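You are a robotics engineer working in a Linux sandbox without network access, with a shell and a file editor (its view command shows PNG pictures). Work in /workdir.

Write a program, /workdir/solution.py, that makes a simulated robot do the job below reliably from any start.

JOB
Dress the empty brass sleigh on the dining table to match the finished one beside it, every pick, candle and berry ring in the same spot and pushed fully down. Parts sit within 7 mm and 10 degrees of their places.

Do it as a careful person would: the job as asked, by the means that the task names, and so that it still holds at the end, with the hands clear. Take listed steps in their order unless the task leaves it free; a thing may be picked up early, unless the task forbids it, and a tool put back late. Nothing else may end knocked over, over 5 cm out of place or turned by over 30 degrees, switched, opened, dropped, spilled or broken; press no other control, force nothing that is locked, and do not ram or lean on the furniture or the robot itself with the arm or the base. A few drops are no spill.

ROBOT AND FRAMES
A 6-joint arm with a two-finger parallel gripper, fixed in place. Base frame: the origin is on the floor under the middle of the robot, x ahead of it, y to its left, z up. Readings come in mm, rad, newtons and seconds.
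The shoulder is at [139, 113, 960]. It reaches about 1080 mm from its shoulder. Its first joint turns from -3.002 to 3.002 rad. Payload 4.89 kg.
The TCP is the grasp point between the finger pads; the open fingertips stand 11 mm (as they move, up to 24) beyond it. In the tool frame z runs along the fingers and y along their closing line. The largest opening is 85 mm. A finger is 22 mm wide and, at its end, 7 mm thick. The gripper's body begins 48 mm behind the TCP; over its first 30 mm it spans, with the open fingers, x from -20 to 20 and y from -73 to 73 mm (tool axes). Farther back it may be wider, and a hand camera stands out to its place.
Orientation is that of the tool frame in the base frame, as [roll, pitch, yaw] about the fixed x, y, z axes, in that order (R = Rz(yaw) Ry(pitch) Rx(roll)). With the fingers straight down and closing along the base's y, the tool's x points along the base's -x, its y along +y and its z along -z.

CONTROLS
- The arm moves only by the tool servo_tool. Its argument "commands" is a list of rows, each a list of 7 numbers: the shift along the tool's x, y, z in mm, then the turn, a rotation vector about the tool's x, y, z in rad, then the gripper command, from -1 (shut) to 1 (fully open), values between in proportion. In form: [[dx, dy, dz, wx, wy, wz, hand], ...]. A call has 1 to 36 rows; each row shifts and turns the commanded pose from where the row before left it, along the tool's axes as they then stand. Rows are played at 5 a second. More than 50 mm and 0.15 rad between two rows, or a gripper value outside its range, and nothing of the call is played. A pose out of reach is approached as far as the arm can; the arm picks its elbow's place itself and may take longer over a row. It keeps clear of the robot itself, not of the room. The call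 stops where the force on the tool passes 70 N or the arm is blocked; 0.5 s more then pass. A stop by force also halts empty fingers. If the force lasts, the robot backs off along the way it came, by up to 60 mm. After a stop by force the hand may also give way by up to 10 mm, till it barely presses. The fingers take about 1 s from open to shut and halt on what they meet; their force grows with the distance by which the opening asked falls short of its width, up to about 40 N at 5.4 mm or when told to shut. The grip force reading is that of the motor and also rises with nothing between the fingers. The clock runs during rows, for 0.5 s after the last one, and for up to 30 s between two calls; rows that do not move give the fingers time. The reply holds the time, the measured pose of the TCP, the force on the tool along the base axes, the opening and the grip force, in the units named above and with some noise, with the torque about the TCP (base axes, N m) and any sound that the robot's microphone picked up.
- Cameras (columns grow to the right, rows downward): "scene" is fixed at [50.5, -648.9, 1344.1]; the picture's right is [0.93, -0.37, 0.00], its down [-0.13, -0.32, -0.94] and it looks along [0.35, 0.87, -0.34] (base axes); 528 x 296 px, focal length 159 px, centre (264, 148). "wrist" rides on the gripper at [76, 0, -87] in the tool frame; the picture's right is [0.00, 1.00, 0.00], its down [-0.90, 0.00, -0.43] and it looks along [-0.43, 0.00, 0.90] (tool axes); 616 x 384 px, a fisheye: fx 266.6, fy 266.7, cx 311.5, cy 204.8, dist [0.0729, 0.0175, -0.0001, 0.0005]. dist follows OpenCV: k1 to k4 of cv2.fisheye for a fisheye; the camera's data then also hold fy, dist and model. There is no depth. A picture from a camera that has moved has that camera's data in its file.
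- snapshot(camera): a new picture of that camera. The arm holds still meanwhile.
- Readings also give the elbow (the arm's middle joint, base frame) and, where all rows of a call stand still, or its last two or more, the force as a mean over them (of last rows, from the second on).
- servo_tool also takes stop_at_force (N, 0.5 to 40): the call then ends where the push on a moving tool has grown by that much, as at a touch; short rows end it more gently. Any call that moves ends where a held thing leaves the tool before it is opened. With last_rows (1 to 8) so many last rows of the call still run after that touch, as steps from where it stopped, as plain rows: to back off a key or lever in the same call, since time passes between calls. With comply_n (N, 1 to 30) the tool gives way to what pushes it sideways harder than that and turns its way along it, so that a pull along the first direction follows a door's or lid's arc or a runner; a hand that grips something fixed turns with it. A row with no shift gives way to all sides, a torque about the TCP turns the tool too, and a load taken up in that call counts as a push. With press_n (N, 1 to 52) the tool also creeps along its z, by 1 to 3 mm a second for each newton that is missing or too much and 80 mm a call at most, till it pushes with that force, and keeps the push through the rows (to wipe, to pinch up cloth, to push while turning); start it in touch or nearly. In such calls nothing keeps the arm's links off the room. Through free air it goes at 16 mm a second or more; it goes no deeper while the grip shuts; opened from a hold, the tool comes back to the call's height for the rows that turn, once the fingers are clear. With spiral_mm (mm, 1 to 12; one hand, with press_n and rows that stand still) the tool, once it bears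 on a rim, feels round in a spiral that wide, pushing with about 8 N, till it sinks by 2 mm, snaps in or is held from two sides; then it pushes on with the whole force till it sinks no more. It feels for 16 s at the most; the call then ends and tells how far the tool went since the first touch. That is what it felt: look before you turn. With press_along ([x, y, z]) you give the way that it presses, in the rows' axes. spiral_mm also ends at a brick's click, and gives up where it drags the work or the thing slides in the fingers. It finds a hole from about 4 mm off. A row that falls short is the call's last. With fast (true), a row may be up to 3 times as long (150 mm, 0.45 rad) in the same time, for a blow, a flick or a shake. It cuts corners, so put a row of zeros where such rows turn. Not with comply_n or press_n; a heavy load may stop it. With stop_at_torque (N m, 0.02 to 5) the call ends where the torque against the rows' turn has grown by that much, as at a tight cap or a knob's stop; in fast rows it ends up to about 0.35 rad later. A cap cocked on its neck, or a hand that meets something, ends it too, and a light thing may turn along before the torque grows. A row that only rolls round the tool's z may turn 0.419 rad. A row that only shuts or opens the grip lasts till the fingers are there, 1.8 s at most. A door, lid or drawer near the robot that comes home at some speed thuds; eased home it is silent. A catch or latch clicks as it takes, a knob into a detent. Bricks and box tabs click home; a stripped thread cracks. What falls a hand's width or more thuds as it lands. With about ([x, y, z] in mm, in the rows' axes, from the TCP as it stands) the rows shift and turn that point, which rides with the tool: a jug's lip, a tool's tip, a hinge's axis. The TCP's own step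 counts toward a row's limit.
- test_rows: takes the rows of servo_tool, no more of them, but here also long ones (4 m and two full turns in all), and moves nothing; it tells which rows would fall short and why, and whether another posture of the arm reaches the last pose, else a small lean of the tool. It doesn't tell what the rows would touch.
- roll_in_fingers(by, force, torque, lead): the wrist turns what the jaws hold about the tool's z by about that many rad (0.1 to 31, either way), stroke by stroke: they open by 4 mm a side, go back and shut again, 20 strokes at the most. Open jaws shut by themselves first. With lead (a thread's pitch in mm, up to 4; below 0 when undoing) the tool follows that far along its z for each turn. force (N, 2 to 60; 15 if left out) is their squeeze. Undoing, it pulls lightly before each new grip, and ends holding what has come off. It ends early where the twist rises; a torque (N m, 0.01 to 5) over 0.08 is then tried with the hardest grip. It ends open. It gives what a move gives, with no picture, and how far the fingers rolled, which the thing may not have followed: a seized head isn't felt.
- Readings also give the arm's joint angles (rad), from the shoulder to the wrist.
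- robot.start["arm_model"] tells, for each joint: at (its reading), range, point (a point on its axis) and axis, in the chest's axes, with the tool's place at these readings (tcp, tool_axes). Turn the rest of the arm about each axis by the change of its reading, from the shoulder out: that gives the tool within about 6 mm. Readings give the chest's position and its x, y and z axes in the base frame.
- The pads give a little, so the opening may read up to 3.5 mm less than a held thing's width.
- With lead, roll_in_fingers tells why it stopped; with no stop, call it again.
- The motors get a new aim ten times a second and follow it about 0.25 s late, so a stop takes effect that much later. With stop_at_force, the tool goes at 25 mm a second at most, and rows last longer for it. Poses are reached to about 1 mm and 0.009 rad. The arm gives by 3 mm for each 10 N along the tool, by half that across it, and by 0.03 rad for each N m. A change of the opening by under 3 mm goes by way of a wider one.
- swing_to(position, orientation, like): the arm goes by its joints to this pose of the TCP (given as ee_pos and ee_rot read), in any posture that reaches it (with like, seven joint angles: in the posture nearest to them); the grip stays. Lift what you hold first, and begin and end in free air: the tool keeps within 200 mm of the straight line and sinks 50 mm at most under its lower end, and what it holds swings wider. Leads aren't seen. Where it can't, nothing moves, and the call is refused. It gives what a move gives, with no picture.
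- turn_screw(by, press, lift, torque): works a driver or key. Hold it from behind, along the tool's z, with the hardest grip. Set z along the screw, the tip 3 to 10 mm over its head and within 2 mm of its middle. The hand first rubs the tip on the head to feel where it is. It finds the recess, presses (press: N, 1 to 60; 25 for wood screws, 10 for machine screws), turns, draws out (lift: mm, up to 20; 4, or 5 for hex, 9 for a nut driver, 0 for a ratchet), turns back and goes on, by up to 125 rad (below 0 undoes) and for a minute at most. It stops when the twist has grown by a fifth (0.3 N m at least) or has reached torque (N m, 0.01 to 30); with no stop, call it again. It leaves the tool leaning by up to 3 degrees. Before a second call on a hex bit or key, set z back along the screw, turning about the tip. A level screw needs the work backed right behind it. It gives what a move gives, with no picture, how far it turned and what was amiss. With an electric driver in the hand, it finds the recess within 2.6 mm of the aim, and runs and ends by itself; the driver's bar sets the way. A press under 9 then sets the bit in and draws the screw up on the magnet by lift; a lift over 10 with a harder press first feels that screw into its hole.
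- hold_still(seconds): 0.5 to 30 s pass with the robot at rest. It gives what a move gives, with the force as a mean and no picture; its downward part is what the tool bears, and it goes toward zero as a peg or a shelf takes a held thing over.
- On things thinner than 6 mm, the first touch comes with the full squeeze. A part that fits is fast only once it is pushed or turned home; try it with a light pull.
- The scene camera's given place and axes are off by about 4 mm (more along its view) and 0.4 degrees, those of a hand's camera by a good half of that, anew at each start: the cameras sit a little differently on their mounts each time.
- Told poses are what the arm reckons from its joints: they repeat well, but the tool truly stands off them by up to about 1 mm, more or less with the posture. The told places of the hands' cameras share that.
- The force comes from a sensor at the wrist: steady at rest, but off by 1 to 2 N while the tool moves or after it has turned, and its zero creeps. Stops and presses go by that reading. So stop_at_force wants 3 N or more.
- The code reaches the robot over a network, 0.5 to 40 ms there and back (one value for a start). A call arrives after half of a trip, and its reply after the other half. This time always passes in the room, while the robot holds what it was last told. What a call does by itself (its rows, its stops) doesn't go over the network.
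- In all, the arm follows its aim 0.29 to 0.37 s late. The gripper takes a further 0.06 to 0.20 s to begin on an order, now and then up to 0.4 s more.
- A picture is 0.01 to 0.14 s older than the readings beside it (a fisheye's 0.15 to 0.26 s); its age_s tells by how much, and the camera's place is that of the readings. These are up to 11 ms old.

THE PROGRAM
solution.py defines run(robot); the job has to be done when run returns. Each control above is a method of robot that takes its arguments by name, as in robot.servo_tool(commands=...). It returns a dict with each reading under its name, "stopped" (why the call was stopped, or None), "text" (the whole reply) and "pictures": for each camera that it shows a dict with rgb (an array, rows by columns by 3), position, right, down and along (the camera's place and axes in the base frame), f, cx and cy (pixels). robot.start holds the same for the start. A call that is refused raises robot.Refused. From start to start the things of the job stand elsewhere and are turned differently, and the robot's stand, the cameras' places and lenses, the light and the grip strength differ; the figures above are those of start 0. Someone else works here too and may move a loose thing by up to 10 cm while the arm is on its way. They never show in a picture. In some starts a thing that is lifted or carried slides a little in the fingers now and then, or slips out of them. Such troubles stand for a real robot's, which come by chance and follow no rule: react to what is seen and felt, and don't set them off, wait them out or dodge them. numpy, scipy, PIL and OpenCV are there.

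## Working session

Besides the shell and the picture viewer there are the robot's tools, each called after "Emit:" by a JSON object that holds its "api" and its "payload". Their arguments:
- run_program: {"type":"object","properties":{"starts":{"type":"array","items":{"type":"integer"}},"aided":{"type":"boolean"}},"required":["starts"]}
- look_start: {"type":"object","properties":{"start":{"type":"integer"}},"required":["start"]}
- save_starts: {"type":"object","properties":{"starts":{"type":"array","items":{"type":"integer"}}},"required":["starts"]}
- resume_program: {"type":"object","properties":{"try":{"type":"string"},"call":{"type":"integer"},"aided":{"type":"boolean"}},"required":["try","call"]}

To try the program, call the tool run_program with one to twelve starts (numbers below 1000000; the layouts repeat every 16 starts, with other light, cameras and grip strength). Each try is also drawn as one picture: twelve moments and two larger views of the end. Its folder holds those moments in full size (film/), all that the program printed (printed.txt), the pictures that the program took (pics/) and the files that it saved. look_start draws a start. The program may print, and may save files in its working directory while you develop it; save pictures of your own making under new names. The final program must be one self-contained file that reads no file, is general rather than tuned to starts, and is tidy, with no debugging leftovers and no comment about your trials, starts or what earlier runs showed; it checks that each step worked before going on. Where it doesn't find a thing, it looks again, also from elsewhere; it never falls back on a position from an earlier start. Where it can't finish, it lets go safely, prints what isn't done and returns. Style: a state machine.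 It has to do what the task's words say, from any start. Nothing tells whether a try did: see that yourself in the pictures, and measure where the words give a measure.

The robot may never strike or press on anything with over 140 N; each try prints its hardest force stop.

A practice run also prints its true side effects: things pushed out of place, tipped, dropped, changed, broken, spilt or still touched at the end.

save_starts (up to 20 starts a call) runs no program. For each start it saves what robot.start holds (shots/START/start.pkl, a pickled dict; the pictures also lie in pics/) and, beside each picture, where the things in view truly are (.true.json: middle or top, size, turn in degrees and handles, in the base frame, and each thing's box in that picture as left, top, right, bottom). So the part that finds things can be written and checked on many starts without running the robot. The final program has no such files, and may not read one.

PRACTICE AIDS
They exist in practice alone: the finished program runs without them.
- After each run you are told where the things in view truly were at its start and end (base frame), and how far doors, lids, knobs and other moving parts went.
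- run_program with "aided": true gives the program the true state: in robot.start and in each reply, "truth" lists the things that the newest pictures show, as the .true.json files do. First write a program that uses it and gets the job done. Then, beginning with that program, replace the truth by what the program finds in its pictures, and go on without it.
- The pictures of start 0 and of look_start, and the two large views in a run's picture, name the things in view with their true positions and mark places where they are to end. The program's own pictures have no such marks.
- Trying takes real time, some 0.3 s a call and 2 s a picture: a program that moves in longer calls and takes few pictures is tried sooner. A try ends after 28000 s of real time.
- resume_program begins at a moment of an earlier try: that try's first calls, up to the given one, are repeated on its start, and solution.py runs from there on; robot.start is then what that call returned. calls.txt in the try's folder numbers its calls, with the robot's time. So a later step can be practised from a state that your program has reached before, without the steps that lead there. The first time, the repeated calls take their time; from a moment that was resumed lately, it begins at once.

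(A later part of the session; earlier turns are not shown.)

View /workdir/v/a.png

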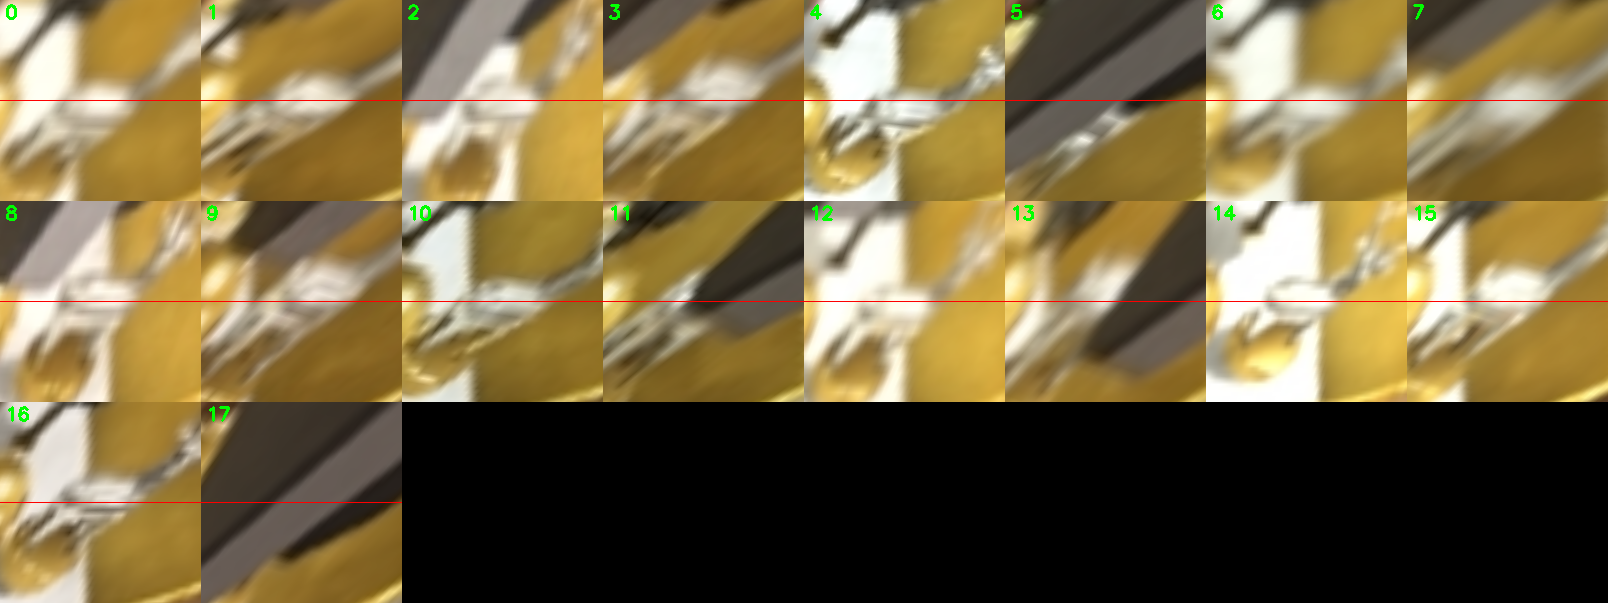

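```bash
cd /workdir && ls && cat mk.sh && cat src/a_head.py src/b_geo.py src/c_hand.py
```

```text
ba.py
data.py
dev.py
devlib.py
e.py
exp1.py
exp2.py
expbase.py
geo.py
lib.py
log.txt
mk.sh
mont.py
pics
runs
sh.py
shots
solution.py
src
start0
t1.py
t10.py
t11.py
t12.py
t13.py
t14.py
t2.py
t3.py
t4.py
t5.py
t6.py
t7.py
t8.py
t9.py
v
x1.py
x2.py
#!/bin/bash
cat src/*.py "$@" > solution.py; python3 -c "import ast;ast.parse(open('solution.py').read())"
"""Dress the empty brass sleigh so that it matches the finished one beside it.

Lengths are in mm and in the base frame, angles in degrees, forces in newtons.
"""
from dataclasses import dataclass
from itertools import product

import cv2
import numpy as np
from scipy.optimize import least_squares, linear_sum_assignment
from scipy.spatial.transform import Rotation

UP = np.array([0.0, 0.0, 1.0])

# Heights of the table, the racks and the sleigh's foam.
TABLE = 760.0
RACK_FLOOR = 765.3
RACK_TOP = 788.0
FOAM = 823.0
HOLE_MOUTH = 821.7
HOLE_FLOOR = 798.0

# The holes in the sleigh's own frame: x across it, y toward its tall back.
HOLES = np.array(list(product((-28.0, 28.0), np.arange(-120.0, 121.0, 48.0))))
EYELET_RADIUS = 5.5
STEM_RADIUS = 2.8


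@dataclass(frozen=True)
class Kind:
    """A sort of part. Heights count from its foot, the lower end of its axis."""
    name: str
    count: int
    colour: str
    outline: tuple  # pairs of height and radius
    grip: float  # height at which the TCP holds it
    width: float  # opening that holds it there
    mouth: float = HOLE_MOUTH  # where its foot meets what takes it
    seat: float = HOLE_FLOOR  # where its foot is when it is fully down
    facing: bool = False  # whether its turn shows
    coloured: tuple = None  # outline of what has its colour, if that is not all of its head

    def slices(self, step=4.0, seen=False):
        """Heights and radii of the whole part, or of what shows in its colour."""
        heights, radii = zip(*(seen and self.coloured or self.outline))
        levels = np.union1d(heights, np.arange(heights[0], heights[-1], step))
        radii = np.interp(levels, heights, radii)
        keep = radii > (3 if seen and self.colour != "gold" else 0)
        return levels[keep], radii[keep]


BALL = ((0, 3), (31, 3), (33, 6), (35, 10), (41, 15.6), (50, 18), (59, 15.6), (65, 10), (68, 3.5))
CUP = Kind("candle cup", 2, "gold", ((0, 3), (24, 3), (25, 13.5), (49, 13.5)), 54, 27)
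TAPER = Kind("taper", 2, "blue", ((0, 9), (93, 9), (102, 3.5), (108, 1)), 85, 18, mouth=847, seat=827)
RING = Kind("berry ring", 2, "wreath", ((0, 18), (10, 18)), 26, 36, mouth=935, seat=847)
SPIKE = Kind("berry spike", 2, "gold", ((0, 3), (55, 3), (56, 8.5), (140, 8.5)), 135, 18)
FIR = Kind("fir", 2, "grey", ((0, 3), (47, 3), (58, 18), (75, 20), (110, 18), (153, 15)), 140, 30.5,
           coloured=((48, 6), (60, 16), (75, 19), (105, 17), (130, 11), (135, 6), (153, 4)))
REINDEER = Kind("reindeer", 1, "gold", ((0, 3), (24, 3), (25, 15), (80, 18), (95, 18)), 72, 35, facing=True,
                coloured=((0, 3), (24, 3), (25, 14.5), (34, 14.5)))
CONE = Kind("cone", 1, "brown", ((0, 3), (29, 3), (40, 14), (52, 17), (65, 14), (77, 6)), 62, 35)
BLUE_BALL = Kind("blue ball", 1, "blue", BALL, 57, 36)
GOLD_BALL = Kind("gold ball", 1, "gold", BALL, 57, 36)
POINSETTIA = Kind("poinsettia", 2, "petal", ((0, 3), (48, 3), (52, 22.5), (64, 22.5)), 68, 45, facing=True,
                  coloured=((55, 18), (61, 18), (64, 8)))

# Within a row, what needs room for the fingers goes in before its neighbours.
ORDER = (CUP, TAPER, RING, SPIKE, FIR, REINDEER, CONE, BLUE_BALL, GOLD_BALL, POINSETTIA)

# The slots of the two racks in their own frames: x away from the robot, y to its left.
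RAIL = np.array([(0, y) for y in np.linspace(167, -167, 6)])
BLOCK = np.array([(-75, 40), (-75, -40), (0, 75), (0, 0), (0, -75), (75, 75), (75, 0), (75, -75)], float)


@dataclass(eq=False)
class Part:
    kind: Kind
    foot: np.ndarray
    yaw: float = 0.0
    hole: int = None  # set once it is in the sleigh


# ---------------------------------------------------------------- geometry

def turn(yaw):
    """Rotation about the vertical."""
    return Rotation.from_euler("z", yaw, degrees=True).as_matrix()


def attitude(yaw, tilt):
    """Tool rotation with level pads whose fingers lean by tilt toward yaw."""
    lean = Rotation.from_euler("y", -tilt, degrees=True).as_matrix()
    return turn(yaw) @ lean @ np.diag([-1.0, 1.0, -1.0])


def bearing(vector):
    return np.degrees(np.arctan2(vector[1], vector[0]))


def at(point, z):
    return np.array([point[0], point[1], z], float)


def apart(a, b):
    """Level distance."""
    return np.linalg.norm(np.asarray(a)[..., :2] - np.asarray(b)[..., :2], axis=-1)


def in_reach(position, rotation, spare=12.0):
    """Whether the upper arm and forearm can span to this tool pose."""
    wrist = position - 242 * rotation[:, 2] - [60, 0, 960]
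    swing = np.radians(bearing(wrist)) - np.arcsin(min(1, 134 / np.hypot(*wrist[:2])))
    side = np.array([-np.sin(swing), np.cos(swing), 0])
    link = np.cross(rotation[:, 2], side)
    span = wrist - 100 * link / np.linalg.norm(link) - 134 * side
    return np.linalg.norm(span) < 817 - spare


def ramp(value, low, high):
    return np.clip((value - low) / (high - low), 0, 1)


def colour_classes(rgb, wood):
    """How much each pixel looks like each material, from 0 to 1."""
    logs = np.log((cv2.GaussianBlur(rgb.astype(np.float32), (0, 0), 0.6) + 8) / (wood + 8)).astype(np.float32)
    light, red, blue = logs[..., 1], logs[..., 0] - logs[..., 1], logs[..., 2] - logs[..., 1]
    neutral = ramp(blue, 0.1, 0.2) * ramp(blue, 0.6, 0.45) * ramp(red, -0.03, -0.1)
    green = ramp(red, -0.1, -0.2) * ramp(blue, 0.18, 0.1) * ramp(light, 0.1, -0.05)
    berry = ramp(red, 0.2, 0.35) * ramp(blue, -0.25, -0.1)
    return {
        "gold": ramp(blue, -0.1, -0.25),
        "petal": ramp(blue, -0.15, -0.8) * ramp(red, 0.16, 0.08),
        "blue": ramp(blue, 0.45, 0.65),
        "brown": ramp(light, -0.7, -1.0) * ramp(red, -0.08, 0.0) * ramp(blue, -0.05, 0.05) * ramp(blue, 0.45, 0.3),
        "grey": neutral * ramp(light, 0.15, -0.1),
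        "silver": neutral,
        "white": neutral * ramp(light, 0.0, 0.2),
        "wreath": np.maximum(green, berry),
    }


class View:
    """A picture of the wrist camera and the means to measure in it."""

    MOUNT = np.array([75.85, 0.0, -87.6])
    AXES = np.array([[0, 1, 0], [-0.9032, 0, -0.4293], [-0.4293, 0, 0.9032]])

    def __init__(self, picture, opening):
        self.rgb = picture["rgb"]
        self.opening = opening
        self.axes = Rotation.from_matrix(
            [picture["right"], picture["down"], picture["along"]]).as_matrix()
        self.rotation = self.axes.T @ self.AXES
        self.tcp = picture["position"] - self.rotation @ self.MOUNT
        self.origin = np.array(picture["position"], float)
        self.focal = np.array([picture["f"], picture["fy"]])
        self.centre = np.array([picture["cx"], picture["cy"]])
        self.dist = picture["dist"]
        self.colours = None

    def calibrate(self, shift, wood):
        """Correct the camera's place, and sort the pixels by colour relative to the table's."""
        self.origin = self.tcp + self.rotation @ (self.MOUNT + shift)
        self.colours = colour_classes(self.rgb, wood)
        hand = hand_discs(self.opening)[:, :3]
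        free = np.ones(self.rgb.shape[:2], np.uint8)
        for side in (-1, 1):
            finger = hand[(side * hand[:, 1] > 0) & (hand[:, 2] > -76) & (abs(hand[:, 0]) < 21)]
            knuckle = [(x, side * y, z) for x in (-19, 19) for y, z in ((7, -70), (self.opening / 2, -28))]
            for piece in (finger[finger[:, 2] > -30], np.vstack([finger[finger[:, 2] < -15], knuckle])):
                pixels = self.project(self.tcp + piece @ self.rotation.T).round().astype(np.int32)
                cv2.fillConvexPoly(free, cv2.convexHull(pixels), 0)
        self.colours["free"] = free.astype(np.float32)
        for name in self.colours:
            self.colours[name] *= free
        return self

    def project(self, points):
        local = (points - self.origin) @ self.axes.T
        radius = np.hypot(local[..., 0], local[..., 1]) + 1e-9
        angle = np.arctan2(radius, local[..., 2])
        bent = angle * np.polyval([*self.dist[::-1], 1], angle ** 2)
        return self.centre + self.focal * local[..., :2] * (bent / radius)[..., None]

    def sample(self, points, image=None):
        """The image at a two-dimensional array of points in space."""
        pixels = self.project(points).astype(np.float32)
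        image = self.rgb if image is None else image
        return cv2.remap(image.astype(np.float32), pixels, None, cv2.INTER_LINEAR)

    def slide(self, point, z):
        """Where the line of sight through a point passes a height."""
        sight = point - self.origin
        return self.origin + sight * (z - self.origin[2]) / sight[2]


def patch(centre, half, step, yaw=0.0):
    """A level grid of points; its rows advance along yaw, its columns to the left."""
    ahead, left = (np.arange(-round(h / step), round(h / step) + 1) * step for h in half)
    axes = turn(yaw)
    return centre + ahead[:, None, None] * axes[:, 0] + left[None, :, None] * axes[:, 1]


def peak(score):
    return np.unravel_index(np.argmax(score), score.shape)


def table_colour(views):
    points = patch(np.array([800, -250, TABLE]), (130, 550), 6)
    pixels = np.concatenate([view.sample(points).reshape(-1, 3) for view in views]) + 1
    red, blue = pixels[:, 0] / pixels[:, 1], pixels[:, 2] / pixels[:, 1]
    return np.median(pixels[(abs(red - 1.27) < 0.15) & (abs(blue - 0.67) < 0.11)], axis=0)


def camera_shift(views):
    """How far the camera sits off its told place, from the open fingers' outline."""
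    steady = np.percentile([v.rgb[..., 0] for v in views], 70, axis=0)
    view = views[0]
    flanks = [([-11, s * 42.5, z], [0, -s, 0], [0, 0, 1])
              for s in (-1, 1) for z in (-14, -10, -6, -2)]
    ends = [([9, s * y, 9.3], [0, 0, 1], [0, 1, 0]) for s in (-1, 1) for y in (45, 46, 47, 48)]
    edge, outward, along = np.transpose(np.array(flanks + ends, float), (1, 0, 2))
    shift = np.zeros(3)
    for reach in (9, 2):
        steps = np.arange(-reach, reach, 0.1)
        probes = (edge - shift)[:, None] + steps[:, None] * outward[:, None]
        rise = np.gradient(view.sample(view.tcp + probes @ view.rotation.T, steady), axis=1)
        seen = probes[np.arange(len(edge)), cv2.blur(rise, (9, 1)).argmax(axis=1)]
        normals = np.cross(seen - View.MOUNT, along)
        normals /= np.linalg.norm(normals, axis=1, keepdims=True)
        shift = least_squares(lambda s: ((edge - s - seen) * normals).sum(axis=1), shift,
                              loss="cauchy", f_scale=0.3).x
    return shift


# ---------------------------------------------------------------- the arm

class Hand:
    """The gripper and its camera, moved along straight lines in the base frame."""

    def __init__(self, robot):
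        self.robot = robot
        self.reply = robot.start
        self.command = 1.0
        self.calibration = None

    @property
    def position(self):
        return np.array(self.reply["ee_pos"], float)

    @property
    def rotation(self):
        return Rotation.from_euler("xyz", self.reply["ee_rot"]).as_matrix()

    @property
    def opening(self):
        return self.reply["opening"]

    @property
    def force(self):
        return np.array(self.reply.get("mean force") or self.reply["wrist_force"], float)

    def play(self, steps, **options):
        """Run steps of shift and turn; True unless something stopped them."""
        rows = [[*map(float, step), self.command] for step in steps]
        for first in range(0, len(rows), 36):
            self.reply = self.robot.servo_tool(commands=rows[first:first + 36], **options)
            if self.reply["stopped"]:
                return False
        return True

    def move(self, position, rotation=None, pace=35.0, rest=0, **options):
        """Go to a pose at so many mm a row, then rest for some rows."""
        now, way = self.rotation, position - self.position
        swing = np.zeros(3) if rotation is None else Rotation.from_matrix(now.T @ rotation).as_rotvec()
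        count = int(max(np.linalg.norm(way) / pace, np.linalg.norm(swing) / 0.12)) + 1
        steps = []
        for _ in range(count):
            steps.append([*(now.T @ way / count), *(swing / count)])
            now = now @ Rotation.from_rotvec(swing / count).as_matrix()
        return self.play(steps + [[0] * 6] * rest, **options)

    def grip(self, width):
        self.command = float(np.clip(width / 42.5 - 1, -1, 1))
        self.play([[0] * 6] * 3)

    def look(self):
        view = View(self.robot.snapshot(camera="wrist")["pictures"]["wrist"], self.opening)
        return view.calibrate(*self.calibration) if self.calibration else view
```

```bash
cd /workdir && cat src/d_foam.py src/e_plan.py
```

```text
# ---------------------------------------------------------------- seeing against the foam

def marks_on_foam(view, points, step):
    """+1 where something small and dark covers the foam, -1 on bare foam, 0 off it."""
    colour = view.sample(points)
    size = int(16 / step) | 1
    disc = cv2.getStructuringElement(cv2.MORPH_ELLIPSE, (size, size))
    ground = cv2.morphologyEx(cv2.GaussianBlur(colour, (0, 0), 1 / step), cv2.MORPH_CLOSE, disc) + 1
    white = np.percentile(view.rgb[..., 2], 99)
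    foam = (ground[..., 2] > 0.35 * white) & (ground[..., 2] > 0.68 * ground[..., 0])
    return np.clip((0.68 - colour[..., 2] / ground[..., 2]) / 0.15, -1, 1) * foam


def match(marks, depth, band):
    """Score, up to 1, of a shape given as the depth of each point inside its outline."""
    kernel = (np.clip(2 * depth, -1, 1) * (abs(depth) < band)).astype(np.float32)
    return cv2.filter2D(marks, -1, kernel / abs(kernel).sum(), borderType=cv2.BORDER_CONSTANT)


def eyelet_scores(marks, step):
    radius = apart(patch(np.zeros(3), (9, 9), step), np.zeros(3))
    return match(marks, EYELET_RADIUS - radius, 3)


def find_eyelet(view, expected, within=8.0):
    """The middle of the eyelet near a place, or None."""
    step = 0.25
    points = patch(at(expected, FOAM), (within + 12, within + 12), step)
    score = eyelet_scores(marks_on_foam(view, points, step), step)
    score[apart(points, expected) > within] = -1
    return points[peak(score)] if score.max() > 0.4 else None


def find_tip(view, expected, eyelet, within=12.0):
    """The point of a stem held over the foam at a known height, or None."""
    step = 0.25
    shadow = view.slide(expected, FOAM)
    sight = shadow - view.origin
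    slope = -sight[2] / apart(shadow, view.origin)
    points = patch(shadow, (within + 14, within + 12), step, bearing(sight))
    marks = marks_on_foam(view, points, step)
    marks[apart(points, eyelet) < EYELET_RADIUS + 1] = 0
    cell = patch(np.zeros(3), (10, 7), step)
    scale = (view.origin[2] - FOAM) / (view.origin[2] - expected[2])
    depth = np.max([scale * min(STEM_RADIUS, 0.8 + 0.55 * h) - apart(cell, [scale * h / slope, 0])
                    for h in np.arange(0, 30, 0.5)], axis=0)
    score = match(marks, depth, 3)
    score[apart(points, shadow) > within] = -1
    return view.slide(points[peak(score)], expected[2]) if score.max() > 0.4 else None


@dataclass
class Frame:
    """The place and turn of a sleigh or a rack."""
    origin: np.ndarray
    yaw: float

    def place(self, local, z):
        local = np.asarray(local, float)
        level = self.origin[:2] + local @ turn(self.yaw)[:2, :2].T
        return np.concatenate([level, np.broadcast_to(z, local.shape[:-1])[..., None]], axis=-1)

    def covers(self, points, half):
        return np.all(abs((points - self.origin) @ turn(self.yaw)[:, :2]) < half, axis=-1)


def fit_layout(scores, points, step, layout, yaws):
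    """The frame that puts a layout's spots on the best scores of their maps."""
    best = (-np.inf, None)
    for yaw in yaws:
        total = 0
        for score, (x, y) in zip(scores, layout @ turn(yaw)[:2, :2].T / step):
            total = total + cv2.warpAffine(score, np.float32([[1, 0, -y], [0, 1, -x]]), score.shape[::-1])
        if total.max() / len(layout) > best[0]:
            best = (total.max() / len(layout), Frame(points[peak(total)], yaw))
    return best


def find_sleigh(view, centre, half, holes, yaws):
    """The sleigh whose open holes show in a view, or None."""
    points = patch(at(centre, FOAM), half, 1.0)
    score = cv2.dilate(eyelet_scores(marks_on_foam(view, points, 1.0), 1.0), np.ones((3, 3)))
    quality, frame = fit_layout([score] * len(holes), points, 1.0, holes, yaws)
    pairs = [(hole, find_eyelet(view, frame.place(hole, FOAM), 4)) for hole in holes]
    pairs = [pair for pair in pairs if pair[1] is not None]
    if quality < 0.4 or len(pairs) < max(3, 0.7 * len(holes)):
        return None
    local, seen = map(np.array, zip(*pairs))
    return fit_frame(local, seen, frame)


# ---------------------------------------------------------------- keeping clear
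# Obstacles are upright columns (x, y, radius, top). What moves is a set of
# level discs (x, y, z, radius) in the tool frame.

def part_columns(kind, foot):
    levels, radii = kind.slices()
    return [(*foot[:2], r, foot[2] + h) for h, r in zip(levels, radii) if h >= levels[radii.argmax()]]


def sleigh_columns(frame):
    def rim(y):
        return 827 + (58 if y > 0 else 28) * max(0, (abs(y) - 90) / 88) ** 2

    def wall(y):
        return 825 + (rim(np.sign(y) * 178) - 825) * (abs(y) - 148) / 30

    columns = [(x, y, 4, rim(y)) for x in (-56, 56) for y in np.linspace(-178, 178, 36)]
    columns += [(x, s * y, 5, wall(s * y)) for x in np.linspace(-48, 48, 9)
                for s in (-1, 1) for y in (154, 162, 170, 178)]
    columns += [(0, y, 52, HOLE_MOUTH - 1) for y in np.linspace(-120, 120, 9)]
    return [(*frame.place((x, y), 0)[:2], r, top) for x, y, r, top in columns]


def hand_discs(width):
    """The outside of the fingers, the palm and the camera at an opening."""
    y = width / 2
    z = np.sqrt(57.1 ** 2 - (y - 5.7) ** 2) - 77.5
    corners = np.array([(11, y, z + 45), (11, y + 7.5, z + 45), (11, y + 7.5, z + 37), (8, y + 13, z + 35),
                        (13.5, y + 31.5, z - 3), (19.5, y + 33, z - 12), (19.5, min(y + 40, 73), -75)])
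    edge = np.concatenate([np.linspace(a, b, 2 + int(np.linalg.norm(b - a) / 9))
                           for a, b in zip(corners, corners[1:])])
    fingers = np.concatenate([edge * (sx, sy, 1) for sx in (-1, 0, 1) for sy in (-1, 1)])
    around = np.radians(np.arange(0, 360, 30))
    palm = [(r * np.cos(a), r * np.sin(a), depth) for a in around
            for r, depth in ((40, -70), (45, -110), (50, -160), (60, -210))]
    camera = View.MOUNT + np.array(list(product((-18, 0, 18), (-18, 0, 18), (-25, 12))))
    points = np.unique(np.concatenate([fingers, palm, camera]), axis=0)
    return np.c_[points, np.zeros(len(points))]


def part_discs(kind, foot, axis):
    levels, radii = kind.slices(12)
    return np.c_[foot + levels[:, None] * axis, radii]


def gaps(discs, position, rotation, columns):
    """Level and vertical gaps between every disc and every column."""
    points = position + discs[:, :3] @ rotation.T
    level = np.hypot(points[:, :1] - columns[:, 0], points[:, 1:2] - columns[:, 1])
    return level - discs[:, 3:] - columns[:, 2], points[:, 2:] - columns[:, 3]


def clearance(discs, position, rotation, columns):
    level, vertical = gaps(discs, position, rotation, columns)
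    outside = np.hypot(np.maximum(level, 0), np.maximum(vertical, 0))
    return np.min(outside + np.minimum(np.maximum(level, vertical), 0))


def safe_height(discs, start, end, columns, margin):
    """The lowest TCP height for a level move between two poses."""
    swing = Rotation.from_matrix(start[1].T @ end[1]).as_rotvec()
    count = 2 + int((apart(start[0], end[0]) + 120 * np.linalg.norm(swing)) / (margin + 5))
    height = TABLE
    for share in np.linspace(0, 1, count):
        position = at(start[0] + share * (end[0] - start[0]), 0)
        rotation = start[1] @ Rotation.from_rotvec(share * swing).as_matrix()
        level, vertical = gaps(discs, position, rotation, columns[apart(columns, position) < 260])
        height = max(height, margin - np.min(vertical[level < margin], initial=0))
    return height


def route(discs, start, end, columns):
    """Poses that lead over all columns: out of a tight place, across, and into the next."""
    def drawn_back(pose, by):
        return pose[0] - by * turn(bearing(pose[1] @ (-1, 0, 1)))[:, 0], pose[1]

    floor = min(start[0][2], end[0][2])
    for out, into in sorted(product((0, 70, 140), repeat=2), key=sum):
        stops = [start, drawn_back(start, out), drawn_back(end, into), end]
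        poses = []
        for a, b, margin, used in zip(stops, stops[1:], (5, 14, 5), (out, True, into)):
            if used:
                z = max(safe_height(discs, a, b, columns, margin), floor)
                poses += [(at(a[0], z), a[1]), (at(b[0], z), b[1])]
        if all(in_reach(*pose, spare=4) for pose in poses):
            return poses + [end]
    return None
```

```bash
cd /workdir && cat src/f_parts.py src/j_job.py
```

```text
# ---------------------------------------------------------------- seeing the parts

def seen_share(views, colour, points):
    """The share of the views, among those not hidden by the hand, in which points have a colour."""
    both = sum(view.sample(points, np.dstack([view.colours[colour], view.colours["free"]])) for view in views)
    return both[..., 0] / np.maximum(both[..., 1], 1)


def standing_scores(views, kind, feet, step, hidden):
    """How much it looks as if a part stood on each point of a level grid."""
    levels, radii = kind.slices(2, seen=True)
    shown = np.flatnonzero((feet[0, 0, 2] + levels > hidden) & (radii > 3))
    total = 0
    for i in shown[(np.array([0.15, 0.5, 0.85]) * len(shown)).astype(int)]:
        share = seen_share(views, kind.colour, feet + levels[i] * UP)
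        radius = apart(patch(np.zeros(3), (radii[i] + 9,) * 2, step), np.zeros(3))
        inside, around = radius < 0.9 * radii[i], abs(radius - radii[i] - 6) < 3
        total = total + cv2.filter2D(share, -1, np.float32(inside / inside.sum() - around / around.sum()))
    return total / 3


def silhouette(view, kind, foot, axis, hidden):
    """The depth in pixels of each pixel inside a part's outline, on a window, and that window's corner."""
    levels, radii = kind.slices(8, seen=True)
    centres = foot + levels[:, None] * axis
    across = np.linalg.svd(axis[None])[2][1:]
    around = np.linspace(0, 2 * np.pi, 20, endpoint=False)
    circle = np.c_[np.cos(around), np.sin(around)] @ across
    rims = centres[:, None] + radii[:, None, None] * circle
    rims[..., 2] = np.maximum(rims[..., 2], hidden)
    pixels = view.project(rims)
    corner = pixels.min(axis=(0, 1)).astype(int) - 12
    mask = np.zeros((pixels.max(axis=(0, 1)).astype(int) + 13 - corner)[::-1], np.uint8)
    fine = ((pixels - corner) * 16).astype(np.int32)
    for pair in zip(fine, fine[1:]):
        cv2.fillConvexPoly(mask, cv2.convexHull(np.concatenate(pair)), 1, shift=4)
    inside, outside = (cv2.distanceTransform(m, cv2.DIST_L2, 5) for m in (mask, 1 - mask))
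    return inside - outside - mask, corner


def outline_scores(view, kind, feet, hidden, axis):
    """How well a part's outline fits a view, up to 1, for a small grid of feet; and how much of it shows."""
    levels, radii = kind.slices(seen=True)
    foot, middle = feet.mean(axis=(0, 1)), np.average(levels, weights=radii) * axis
    depth, corner = silhouette(view, kind, foot, axis, hidden)
    slides = view.project(feet + middle) - view.project(foot + middle)
    reach = int(abs(slides).max()) + 2
    size = (depth.shape[1] + 2 * reach, depth.shape[0] + 2 * reach)
    colour, free = (cv2.warpAffine(view.colours[name], np.c_[np.eye(2), reach - corner], size)
                    for name in (kind.colour, "free"))
    band = min(11, 1 + 4 * view.focal[0] / np.linalg.norm(foot + middle - view.origin))
    shares = []
    for zone in (np.clip(0.5 - depth, 0, 1) * (depth > -band), np.clip(depth + 0.5, 0, 1)):
        zone = np.float32(zone / zone.sum())
        shown = cv2.matchTemplate(free, zone, cv2.TM_CCORR)
        shares.append(cv2.matchTemplate(colour, zone, cv2.TM_CCORR) / np.maximum(shown, 0.3))
    score = cv2.remap(shares[1] - shares[0], np.float32(slides + reach), None, cv2.INTER_LINEAR)
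    return score, shown[reach, reach]


def sight_part(views, kind, foot, within, hidden, axis=UP):
    """The best fit of a part near a place: its score and its foot."""
    feet = patch(foot, (within, within), 0.5)
    scores, shown = zip(*(outline_scores(view, kind, feet, hidden, axis) for view in views))
    score = np.tensordot(shown, scores, 1) / max(sum(shown), 0.5)
    return float(score.max()), feet[peak(score)]


def fit_frame(local, seen, frame):
    """Shift and turn a frame till its local points lie on the seen ones."""
    def misses(q):
        return np.r_[(Frame(q[:2], q[2]).place(local, 0) - seen)[:, :2].ravel(), 0.3 * (q[2] - frame.yaw)]

    fit = least_squares(misses, [*frame.origin[:2], frame.yaw], loss="soft_l1").x
    return Frame(at(fit, frame.origin[2]), fit[2])


def share_out(views, places, levels):
    """Which part of the kit stands at each place, as a Part and a score.

    levels gives, for each kind that may occur, the height of its foot and
    the height below which it is hidden.
    """
    sights = {(i, kind): sight_part(views, kind, at(place, foot), 6, hidden)
              for i, place in enumerate(places) for kind, (foot, hidden) in levels.items()}
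    kit = [kind for kind in levels for _ in range(kind.count)]
    rows, columns = linear_sum_assignment([[-sights[i, kind][0] for kind in kit] for i in range(len(places))])
    share_out.table = sights
    return [(Part(kit[j], sights[i, kit[j]][1]), sights[i, kit[j]][0]) for i, j in zip(rows, columns)]


def find_racks(views, sleigh):
    """The block and the rail, each as a frame and its slots."""
    step = 3.0
    feet = patch(at(sleigh.origin + (-80, 130, 0), RACK_FLOOR), (240, 480), step)
    score = np.max([standing_scores(views, kind, feet, step, RACK_TOP) for kind in ORDER if kind is not RING], axis=0)
    racks = []
    for slots in (BLOCK, RAIL):
        _, frame = fit_layout([score] * len(slots), feet, step, slots, np.arange(-30, 30.1, 1.5))
        racks.append((frame, slots))
        for slot in frame.place(slots, 0):
            score[apart(feet, slot) < 30] = 0
    return racks


def find_model(views, sleigh):
    """The finished sleigh, by the parts that stand in it; its back is not yet told from its front."""
    step = 2.0
    feet = patch(at(sleigh.origin + (-30, -430, 0), 0), (200, 300), step)
    score = np.max([standing_scores(views, kind, feet + kind.seat * UP, step, FOAM)
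                    for kind in ORDER if kind not in (CUP, RING)], axis=0)
    return fit_layout([score] * len(HOLES), feet, step, HOLES, np.arange(-30, 30.1, 1.0))[1]


def face_right_way(views, frame):
    """The frame, turned half round if the taller end wall is not at its back."""
    wall = np.array(list(product(np.arange(-45, 46, 5), (170, 172, 174, 176))), float).reshape(-1, 4, 2)
    heights = 825 + 2 * (wall[..., 1] - 148)
    back, front = (seen_share(views, "gold", frame.place(sign * wall, heights)).mean() for sign in (1, -1))
    face_right_way.margin = back - front
    return frame if back > front else Frame(frame.origin, frame.yaw + 180)


def find_rings(views, sleighs):
    """The rings that lie on the table, the surest first."""
    step = 2.0
    feet = patch(at(sleighs[0].origin + (-80, -130, 0), TABLE), (260, 520), step)
    score = standing_scores(views, RING, feet, step, TABLE)
    for sleigh in sleighs:
        score[sleigh.covers(feet, (55, 170))] = 0
    found = []
    while score.max() > 0.15 and len(found) < 5:
        foot = feet[peak(score)]
        score[apart(feet, foot) < 30] = 0
        found.append(sight_part(views, RING, foot, 6, TABLE))
    find_rings.scores = [s for s, _ in found]
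    return [foot for score, foot in sorted(found, key=lambda f: -f[0]) if score > 0.25]


def card_columns(views, model):
    """Columns that cover the white card in front of the finished sleigh."""
    points = patch(at(model.origin + (-170, 0, 0), TABLE + 20), (100, 220), 10)
    white = cv2.blur(seen_share(views, "silver", points), (2, 2)) > 0.6
    return [(x, y, 16, TABLE + 48) for x, y, _ in points[white]]


def reindeer_yaw(views, foot):
    """The turn of a standing reindeer; at a turn of zero it faces to the right."""
    body = [(0, y, 57) for y in range(-10, 15, 3)]
    neck = [(0, -10, 62), (0, -11, 66), (0, -12, 70), (0, -13, 74), (0, -14, 78), (0, -17, 76)]
    legs = [(x, y, z) for x in (-3, 3) for y in (-8, 11) for z in (42, 47)]
    yaws = np.arange(-180, 180, 2.0)
    points = foot + np.array([np.array(body + neck + neck + legs) @ turn(yaw).T for yaw in yaws])
    score = seen_share(views, "silver", points).mean(axis=1)
    score = np.convolve(np.tile(score, 3), np.hanning(21), "same")[len(yaws):-len(yaws)]
    return yaws[score.argmax()]


# ---------------------------------------------------------------- the job

class Stuck(Exception):
    """The job cannot go on."""


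class Job:
    """A state machine: each state is a method that returns the next one."""

    def __init__(self, robot):
        self.hand = Hand(robot)
        self.sleigh = self.model = None
        self.racks, self.parts, self.steps = [], [], []
        self.pattern = {}
        self.part = self.hole = None
        self.held = None  # the held part's foot and axis in the tool frame
        self.pick_yaw = self.place_yaw = self.tilt = None
        self.tries = 0

    def run(self):
        state = self.survey
        while state:
            state = state()

    # What is where.

    def open_holes(self):
        return [i for i in range(len(HOLES)) if all(p.hole != i for p in self.parts)]

    def seat_of(self, kind, hole):
        return self.sleigh.place(HOLES[hole], kind.seat)

    def obstacles(self, without=None):
        columns = sleigh_columns(self.sleigh)
        if self.model:
            columns += sleigh_columns(self.model)
            columns += [(*self.model.place(hole, 0)[:2], 25, 955) for hole in HOLES]
        for frame, slots in self.racks:
            columns += [(*frame.place(slot, 0)[:2], 36, RACK_TOP) for slot in slots]
        for part in self.parts:
            if part is not without:
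                foot = part.foot if part.hole is None else self.seat_of(part.kind, part.hole)
                columns += part_columns(part.kind, foot)
        return np.array(columns)

    def foot(self):
        return self.hand.position + self.hand.rotation @ self.held[0]

    def holding(self):
        return abs(self.hand.opening - self.part.kind.width) < 9

    def travel(self, position, rotation):
        """Take the hand, and what it holds, clear over everything to a pose."""
        hand = self.hand
        discs = hand_discs(hand.opening)
        if self.held:
            discs = np.vstack([discs, part_discs(self.part.kind, *self.held)])
        columns = self.obstacles(self.part if self.held else None)
        poses = route(discs, (hand.position, hand.rotation), (position, rotation), columns)
        if poses is None:
            raise Stuck("there is no clear way within reach")
        for pose in poses[:-1]:
            if np.linalg.norm(pose[0] - hand.position) > 2 and not hand.move(*pose):
                return False
        return hand.move(position, rotation, pace=20, rest=2)

    def yaw_scores(self, foot, lift, width, yaws):
        """How well the hand fits round the part at a place, for each yaw."""
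        tcp, discs = foot + self.part.kind.grip * UP, hand_discs(width)
        columns = self.obstacles(self.part)
        columns = columns[(apart(columns, foot) > 1) & (apart(columns, foot) < 260)]
        scores = []
        for yaw in yaws:
            rotation = attitude(yaw, self.tilt)
            # Chairs stand to the left, so the wrist stays to the right of what is there.
            usable = in_reach(tcp + lift * UP, rotation) and (tcp[1] < 0 or yaw > 10)
            scores.append(min(clearance(discs, tcp, rotation, columns), 6) if usable else -np.inf)
        return np.array(scores)

    def choose_approach(self):
        """Set the tilt, and the yaws for taking and for setting the part."""
        part, kind = self.part, self.part.kind
        seat = self.seat_of(kind, self.hole)
        swings = np.arange(-60.0, 61.0, 5.0) if kind is not REINDEER else np.zeros(1)
        place = (self.sleigh.yaw + 90) % 180 - 90 + swings
        pick = swings + (part.yaw if kind.facing else bearing(part.foot - self.sleigh.origin + (600, 0, 0)))
        best = -np.inf
        for self.tilt in (30, 35, 40, 45):
            take = self.yaw_scores(part.foot, 50, kind.width + 16, pick) - abs(swings) / 30
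            put = self.yaw_scores(seat, kind.mouth - kind.seat + 25, kind.width + 6, place) - abs(swings) / 30
            if kind.facing:
                take = put = (take + put) / 2
            score = take.max() + put.max() - self.tilt / 5
            if score > best:
                best, choice = score, (self.tilt, pick[take.argmax()], place[put.argmax()])
                print('approach', kind.name, self.hole, np.array(choice), take.max(), put.max())
        if best == -np.inf:
            raise Stuck(f"the {kind.name} or its place is out of reach")
        self.tilt, self.pick_yaw, self.place_yaw = choice

    # The states.

    def survey(self):
        hand = self.hand
        hand.grip(85)
        hand.move(at(hand.position, 1150))
        views = []
        for y in (-50, -300, -550):
            hand.move(np.array([640, y, 1080]), attitude(0, 15), rest=2)
            views.append(hand.look())
        return self.read(views)

    def choose(self):
        if not self.steps:
            return self.finish
        kind, self.hole = self.steps[0]
        free = [p for p in self.parts if p.kind is kind and p.hole is None]
        self.part = min(free, key=lambda p: p.foot[0] + p.foot[1])
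        return self.locate

    def locate(self):
        hand, part = self.hand, self.part
        for _ in range(3):
            self.choose_approach()
            self.travel(part.foot + (part.kind.grip + 45) * UP, attitude(self.pick_yaw, self.tilt))
            hand.grip(part.kind.width + 16)
            before = part.foot
            self.sight(hand.look(), part)
            if apart(before, part.foot) < 10:
                return self.grasp
        raise Stuck("lost part")

    def grasp(self):
        hand, part = self.hand, self.part
        tcp = part.foot + part.kind.grip * UP
        hand.move(at(tcp, hand.position[2]))
        if not hand.move(tcp, pace=5, rest=1, stop_at_force=5):
            raise Stuck("blocked")
        hand.look()
        hand.grip(0)
        if not self.holding():
            raise Stuck("nothing held")
        self.held = (hand.rotation.T @ (at(hand.position, part.foot[2]) - hand.position), hand.rotation.T @ UP)
        if not hand.move(hand.position + 32 * UP, pace=8) or not self.holding():
            return self.dropped
        return self.carry

    def hover_height(self):
        """The height at which the foot shows clear of what it is to enter."""
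        kind = self.part.kind
        eye = attitude(0, self.tilt) @ (View.MOUNT - self.held[0])
        return kind.mouth + (2 + 9.5 * eye[2] / -eye[0] if kind.mouth == HOLE_MOUTH else 9)

    def carry(self):
        rotation = attitude(self.place_yaw, self.tilt)
        above = self.sleigh.place(HOLES[self.hole], self.hover_height() + 14)
        if not self.travel(above - rotation @ self.held[0], rotation) or not self.holding():
            return self.dropped
        self.tries = 0
        self.track_sleigh(self.hand.look())
        return self.align

    def track_sleigh(self, view):
        """Follow small shifts of the sleigh by the open holes near the hand."""
        near = [i for i in self.open_holes() if apart(HOLES[i], HOLES[self.hole]) < 110]
        seen = {i: find_eyelet(view, self.sleigh.place(HOLES[i], FOAM)) for i in near}
        seen = {i: point for i, point in seen.items() if point is not None}
        if seen:
            local, points, old = HOLES[list(seen)], np.array(list(seen.values())), self.sleigh
            fit = least_squares(
                lambda q: np.r_[(Frame(q[:2], q[2]).place(local, FOAM) - points).ravel(), 0.3 * (q[2] - old.yaw)],
                [*old.origin[:2], old.yaw], loss="cauchy").x
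            self.sleigh = Frame(at(fit, FOAM), fit[2])
        print('track', len(near), len(seen), self.sleigh.origin, self.sleigh.yaw)
        return seen

    def align(self):
        hand, kind = self.hand, self.part.kind
        target = self.sleigh.place(HOLES[self.hole], self.hover_height())
        for _ in range(5):
            if not hand.move(hand.position + target - self.foot(), pace=5, rest=2, stop_at_force=4):
                break
            view = hand.look()
            target = at(self.track_sleigh(view).get(self.hole, self.sleigh.place(HOLES[self.hole], 0)), target[2])
            foot = view.tcp + view.rotation @ self.held[0]
            seen = find_tip(view, foot, target) if kind.mouth == HOLE_MOUTH else foot
            if seen is not None:
                self.held = (view.rotation.T @ (seen - view.tcp), self.held[1])
            print('align', kind.name, 'target', target, 'exp', foot, 'seen', seen)
            if seen is not None and apart(seen, target) < (0.6 if kind is not RING else 1.5):
                break
        if not self.holding():
            return self.dropped
        self.target = target
        return self.insert

    def insert(self):
        hand, kind = self.hand, self.part.kind
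        f0 = hand.force
        hand.move(hand.position + (kind.seat - 4 - self.foot()[2]) * UP, pace=4, rest=2, stop_at_force=5)
        if not self.holding():
            return self.dropped
        short = self.foot()[2] - kind.seat
        print('insert', kind.name, 'short', short, 'F', hand.force - f0, 'off', self.foot()[:2] - self.target[:2])
        if short < 4:
            return self.release
        self.tries += 1
        if self.tries > 5:
            raise Stuck(f"the {kind.name} does not go in")
        hand.look()
        if self.foot()[2] > kind.mouth - 4 and kind is not RING:
            self.held = (self.held[0] + hand.rotation.T @ UP * (kind.mouth - self.foot()[2]), self.held[1])
        hand.move(hand.position + (self.hover_height() - self.foot()[2]) * UP, pace=8)
        return self.align

    def release(self):
        hand, part = self.hand, self.part
        f0 = hand.force
        hand.move(hand.position - 3 * UP, rest=3)
        print('pressed', part.kind.name, self.foot()[2] - part.kind.seat, hand.force)
        hand.grip(part.kind.width + 6)
        part.hole, self.held = self.hole, None
        hand.move(hand.position + 30 * UP, pace=8, rest=1)
        hand.look()
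        self.steps.pop(0)
        return self.choose

    def dropped(self):
        raise Stuck("dropped")

    def finish(self):
        self.travel(at(self.sleigh.origin - (150, 0, 0), 1030), attitude(0, 25))
        self.hand.look()
        return None
```

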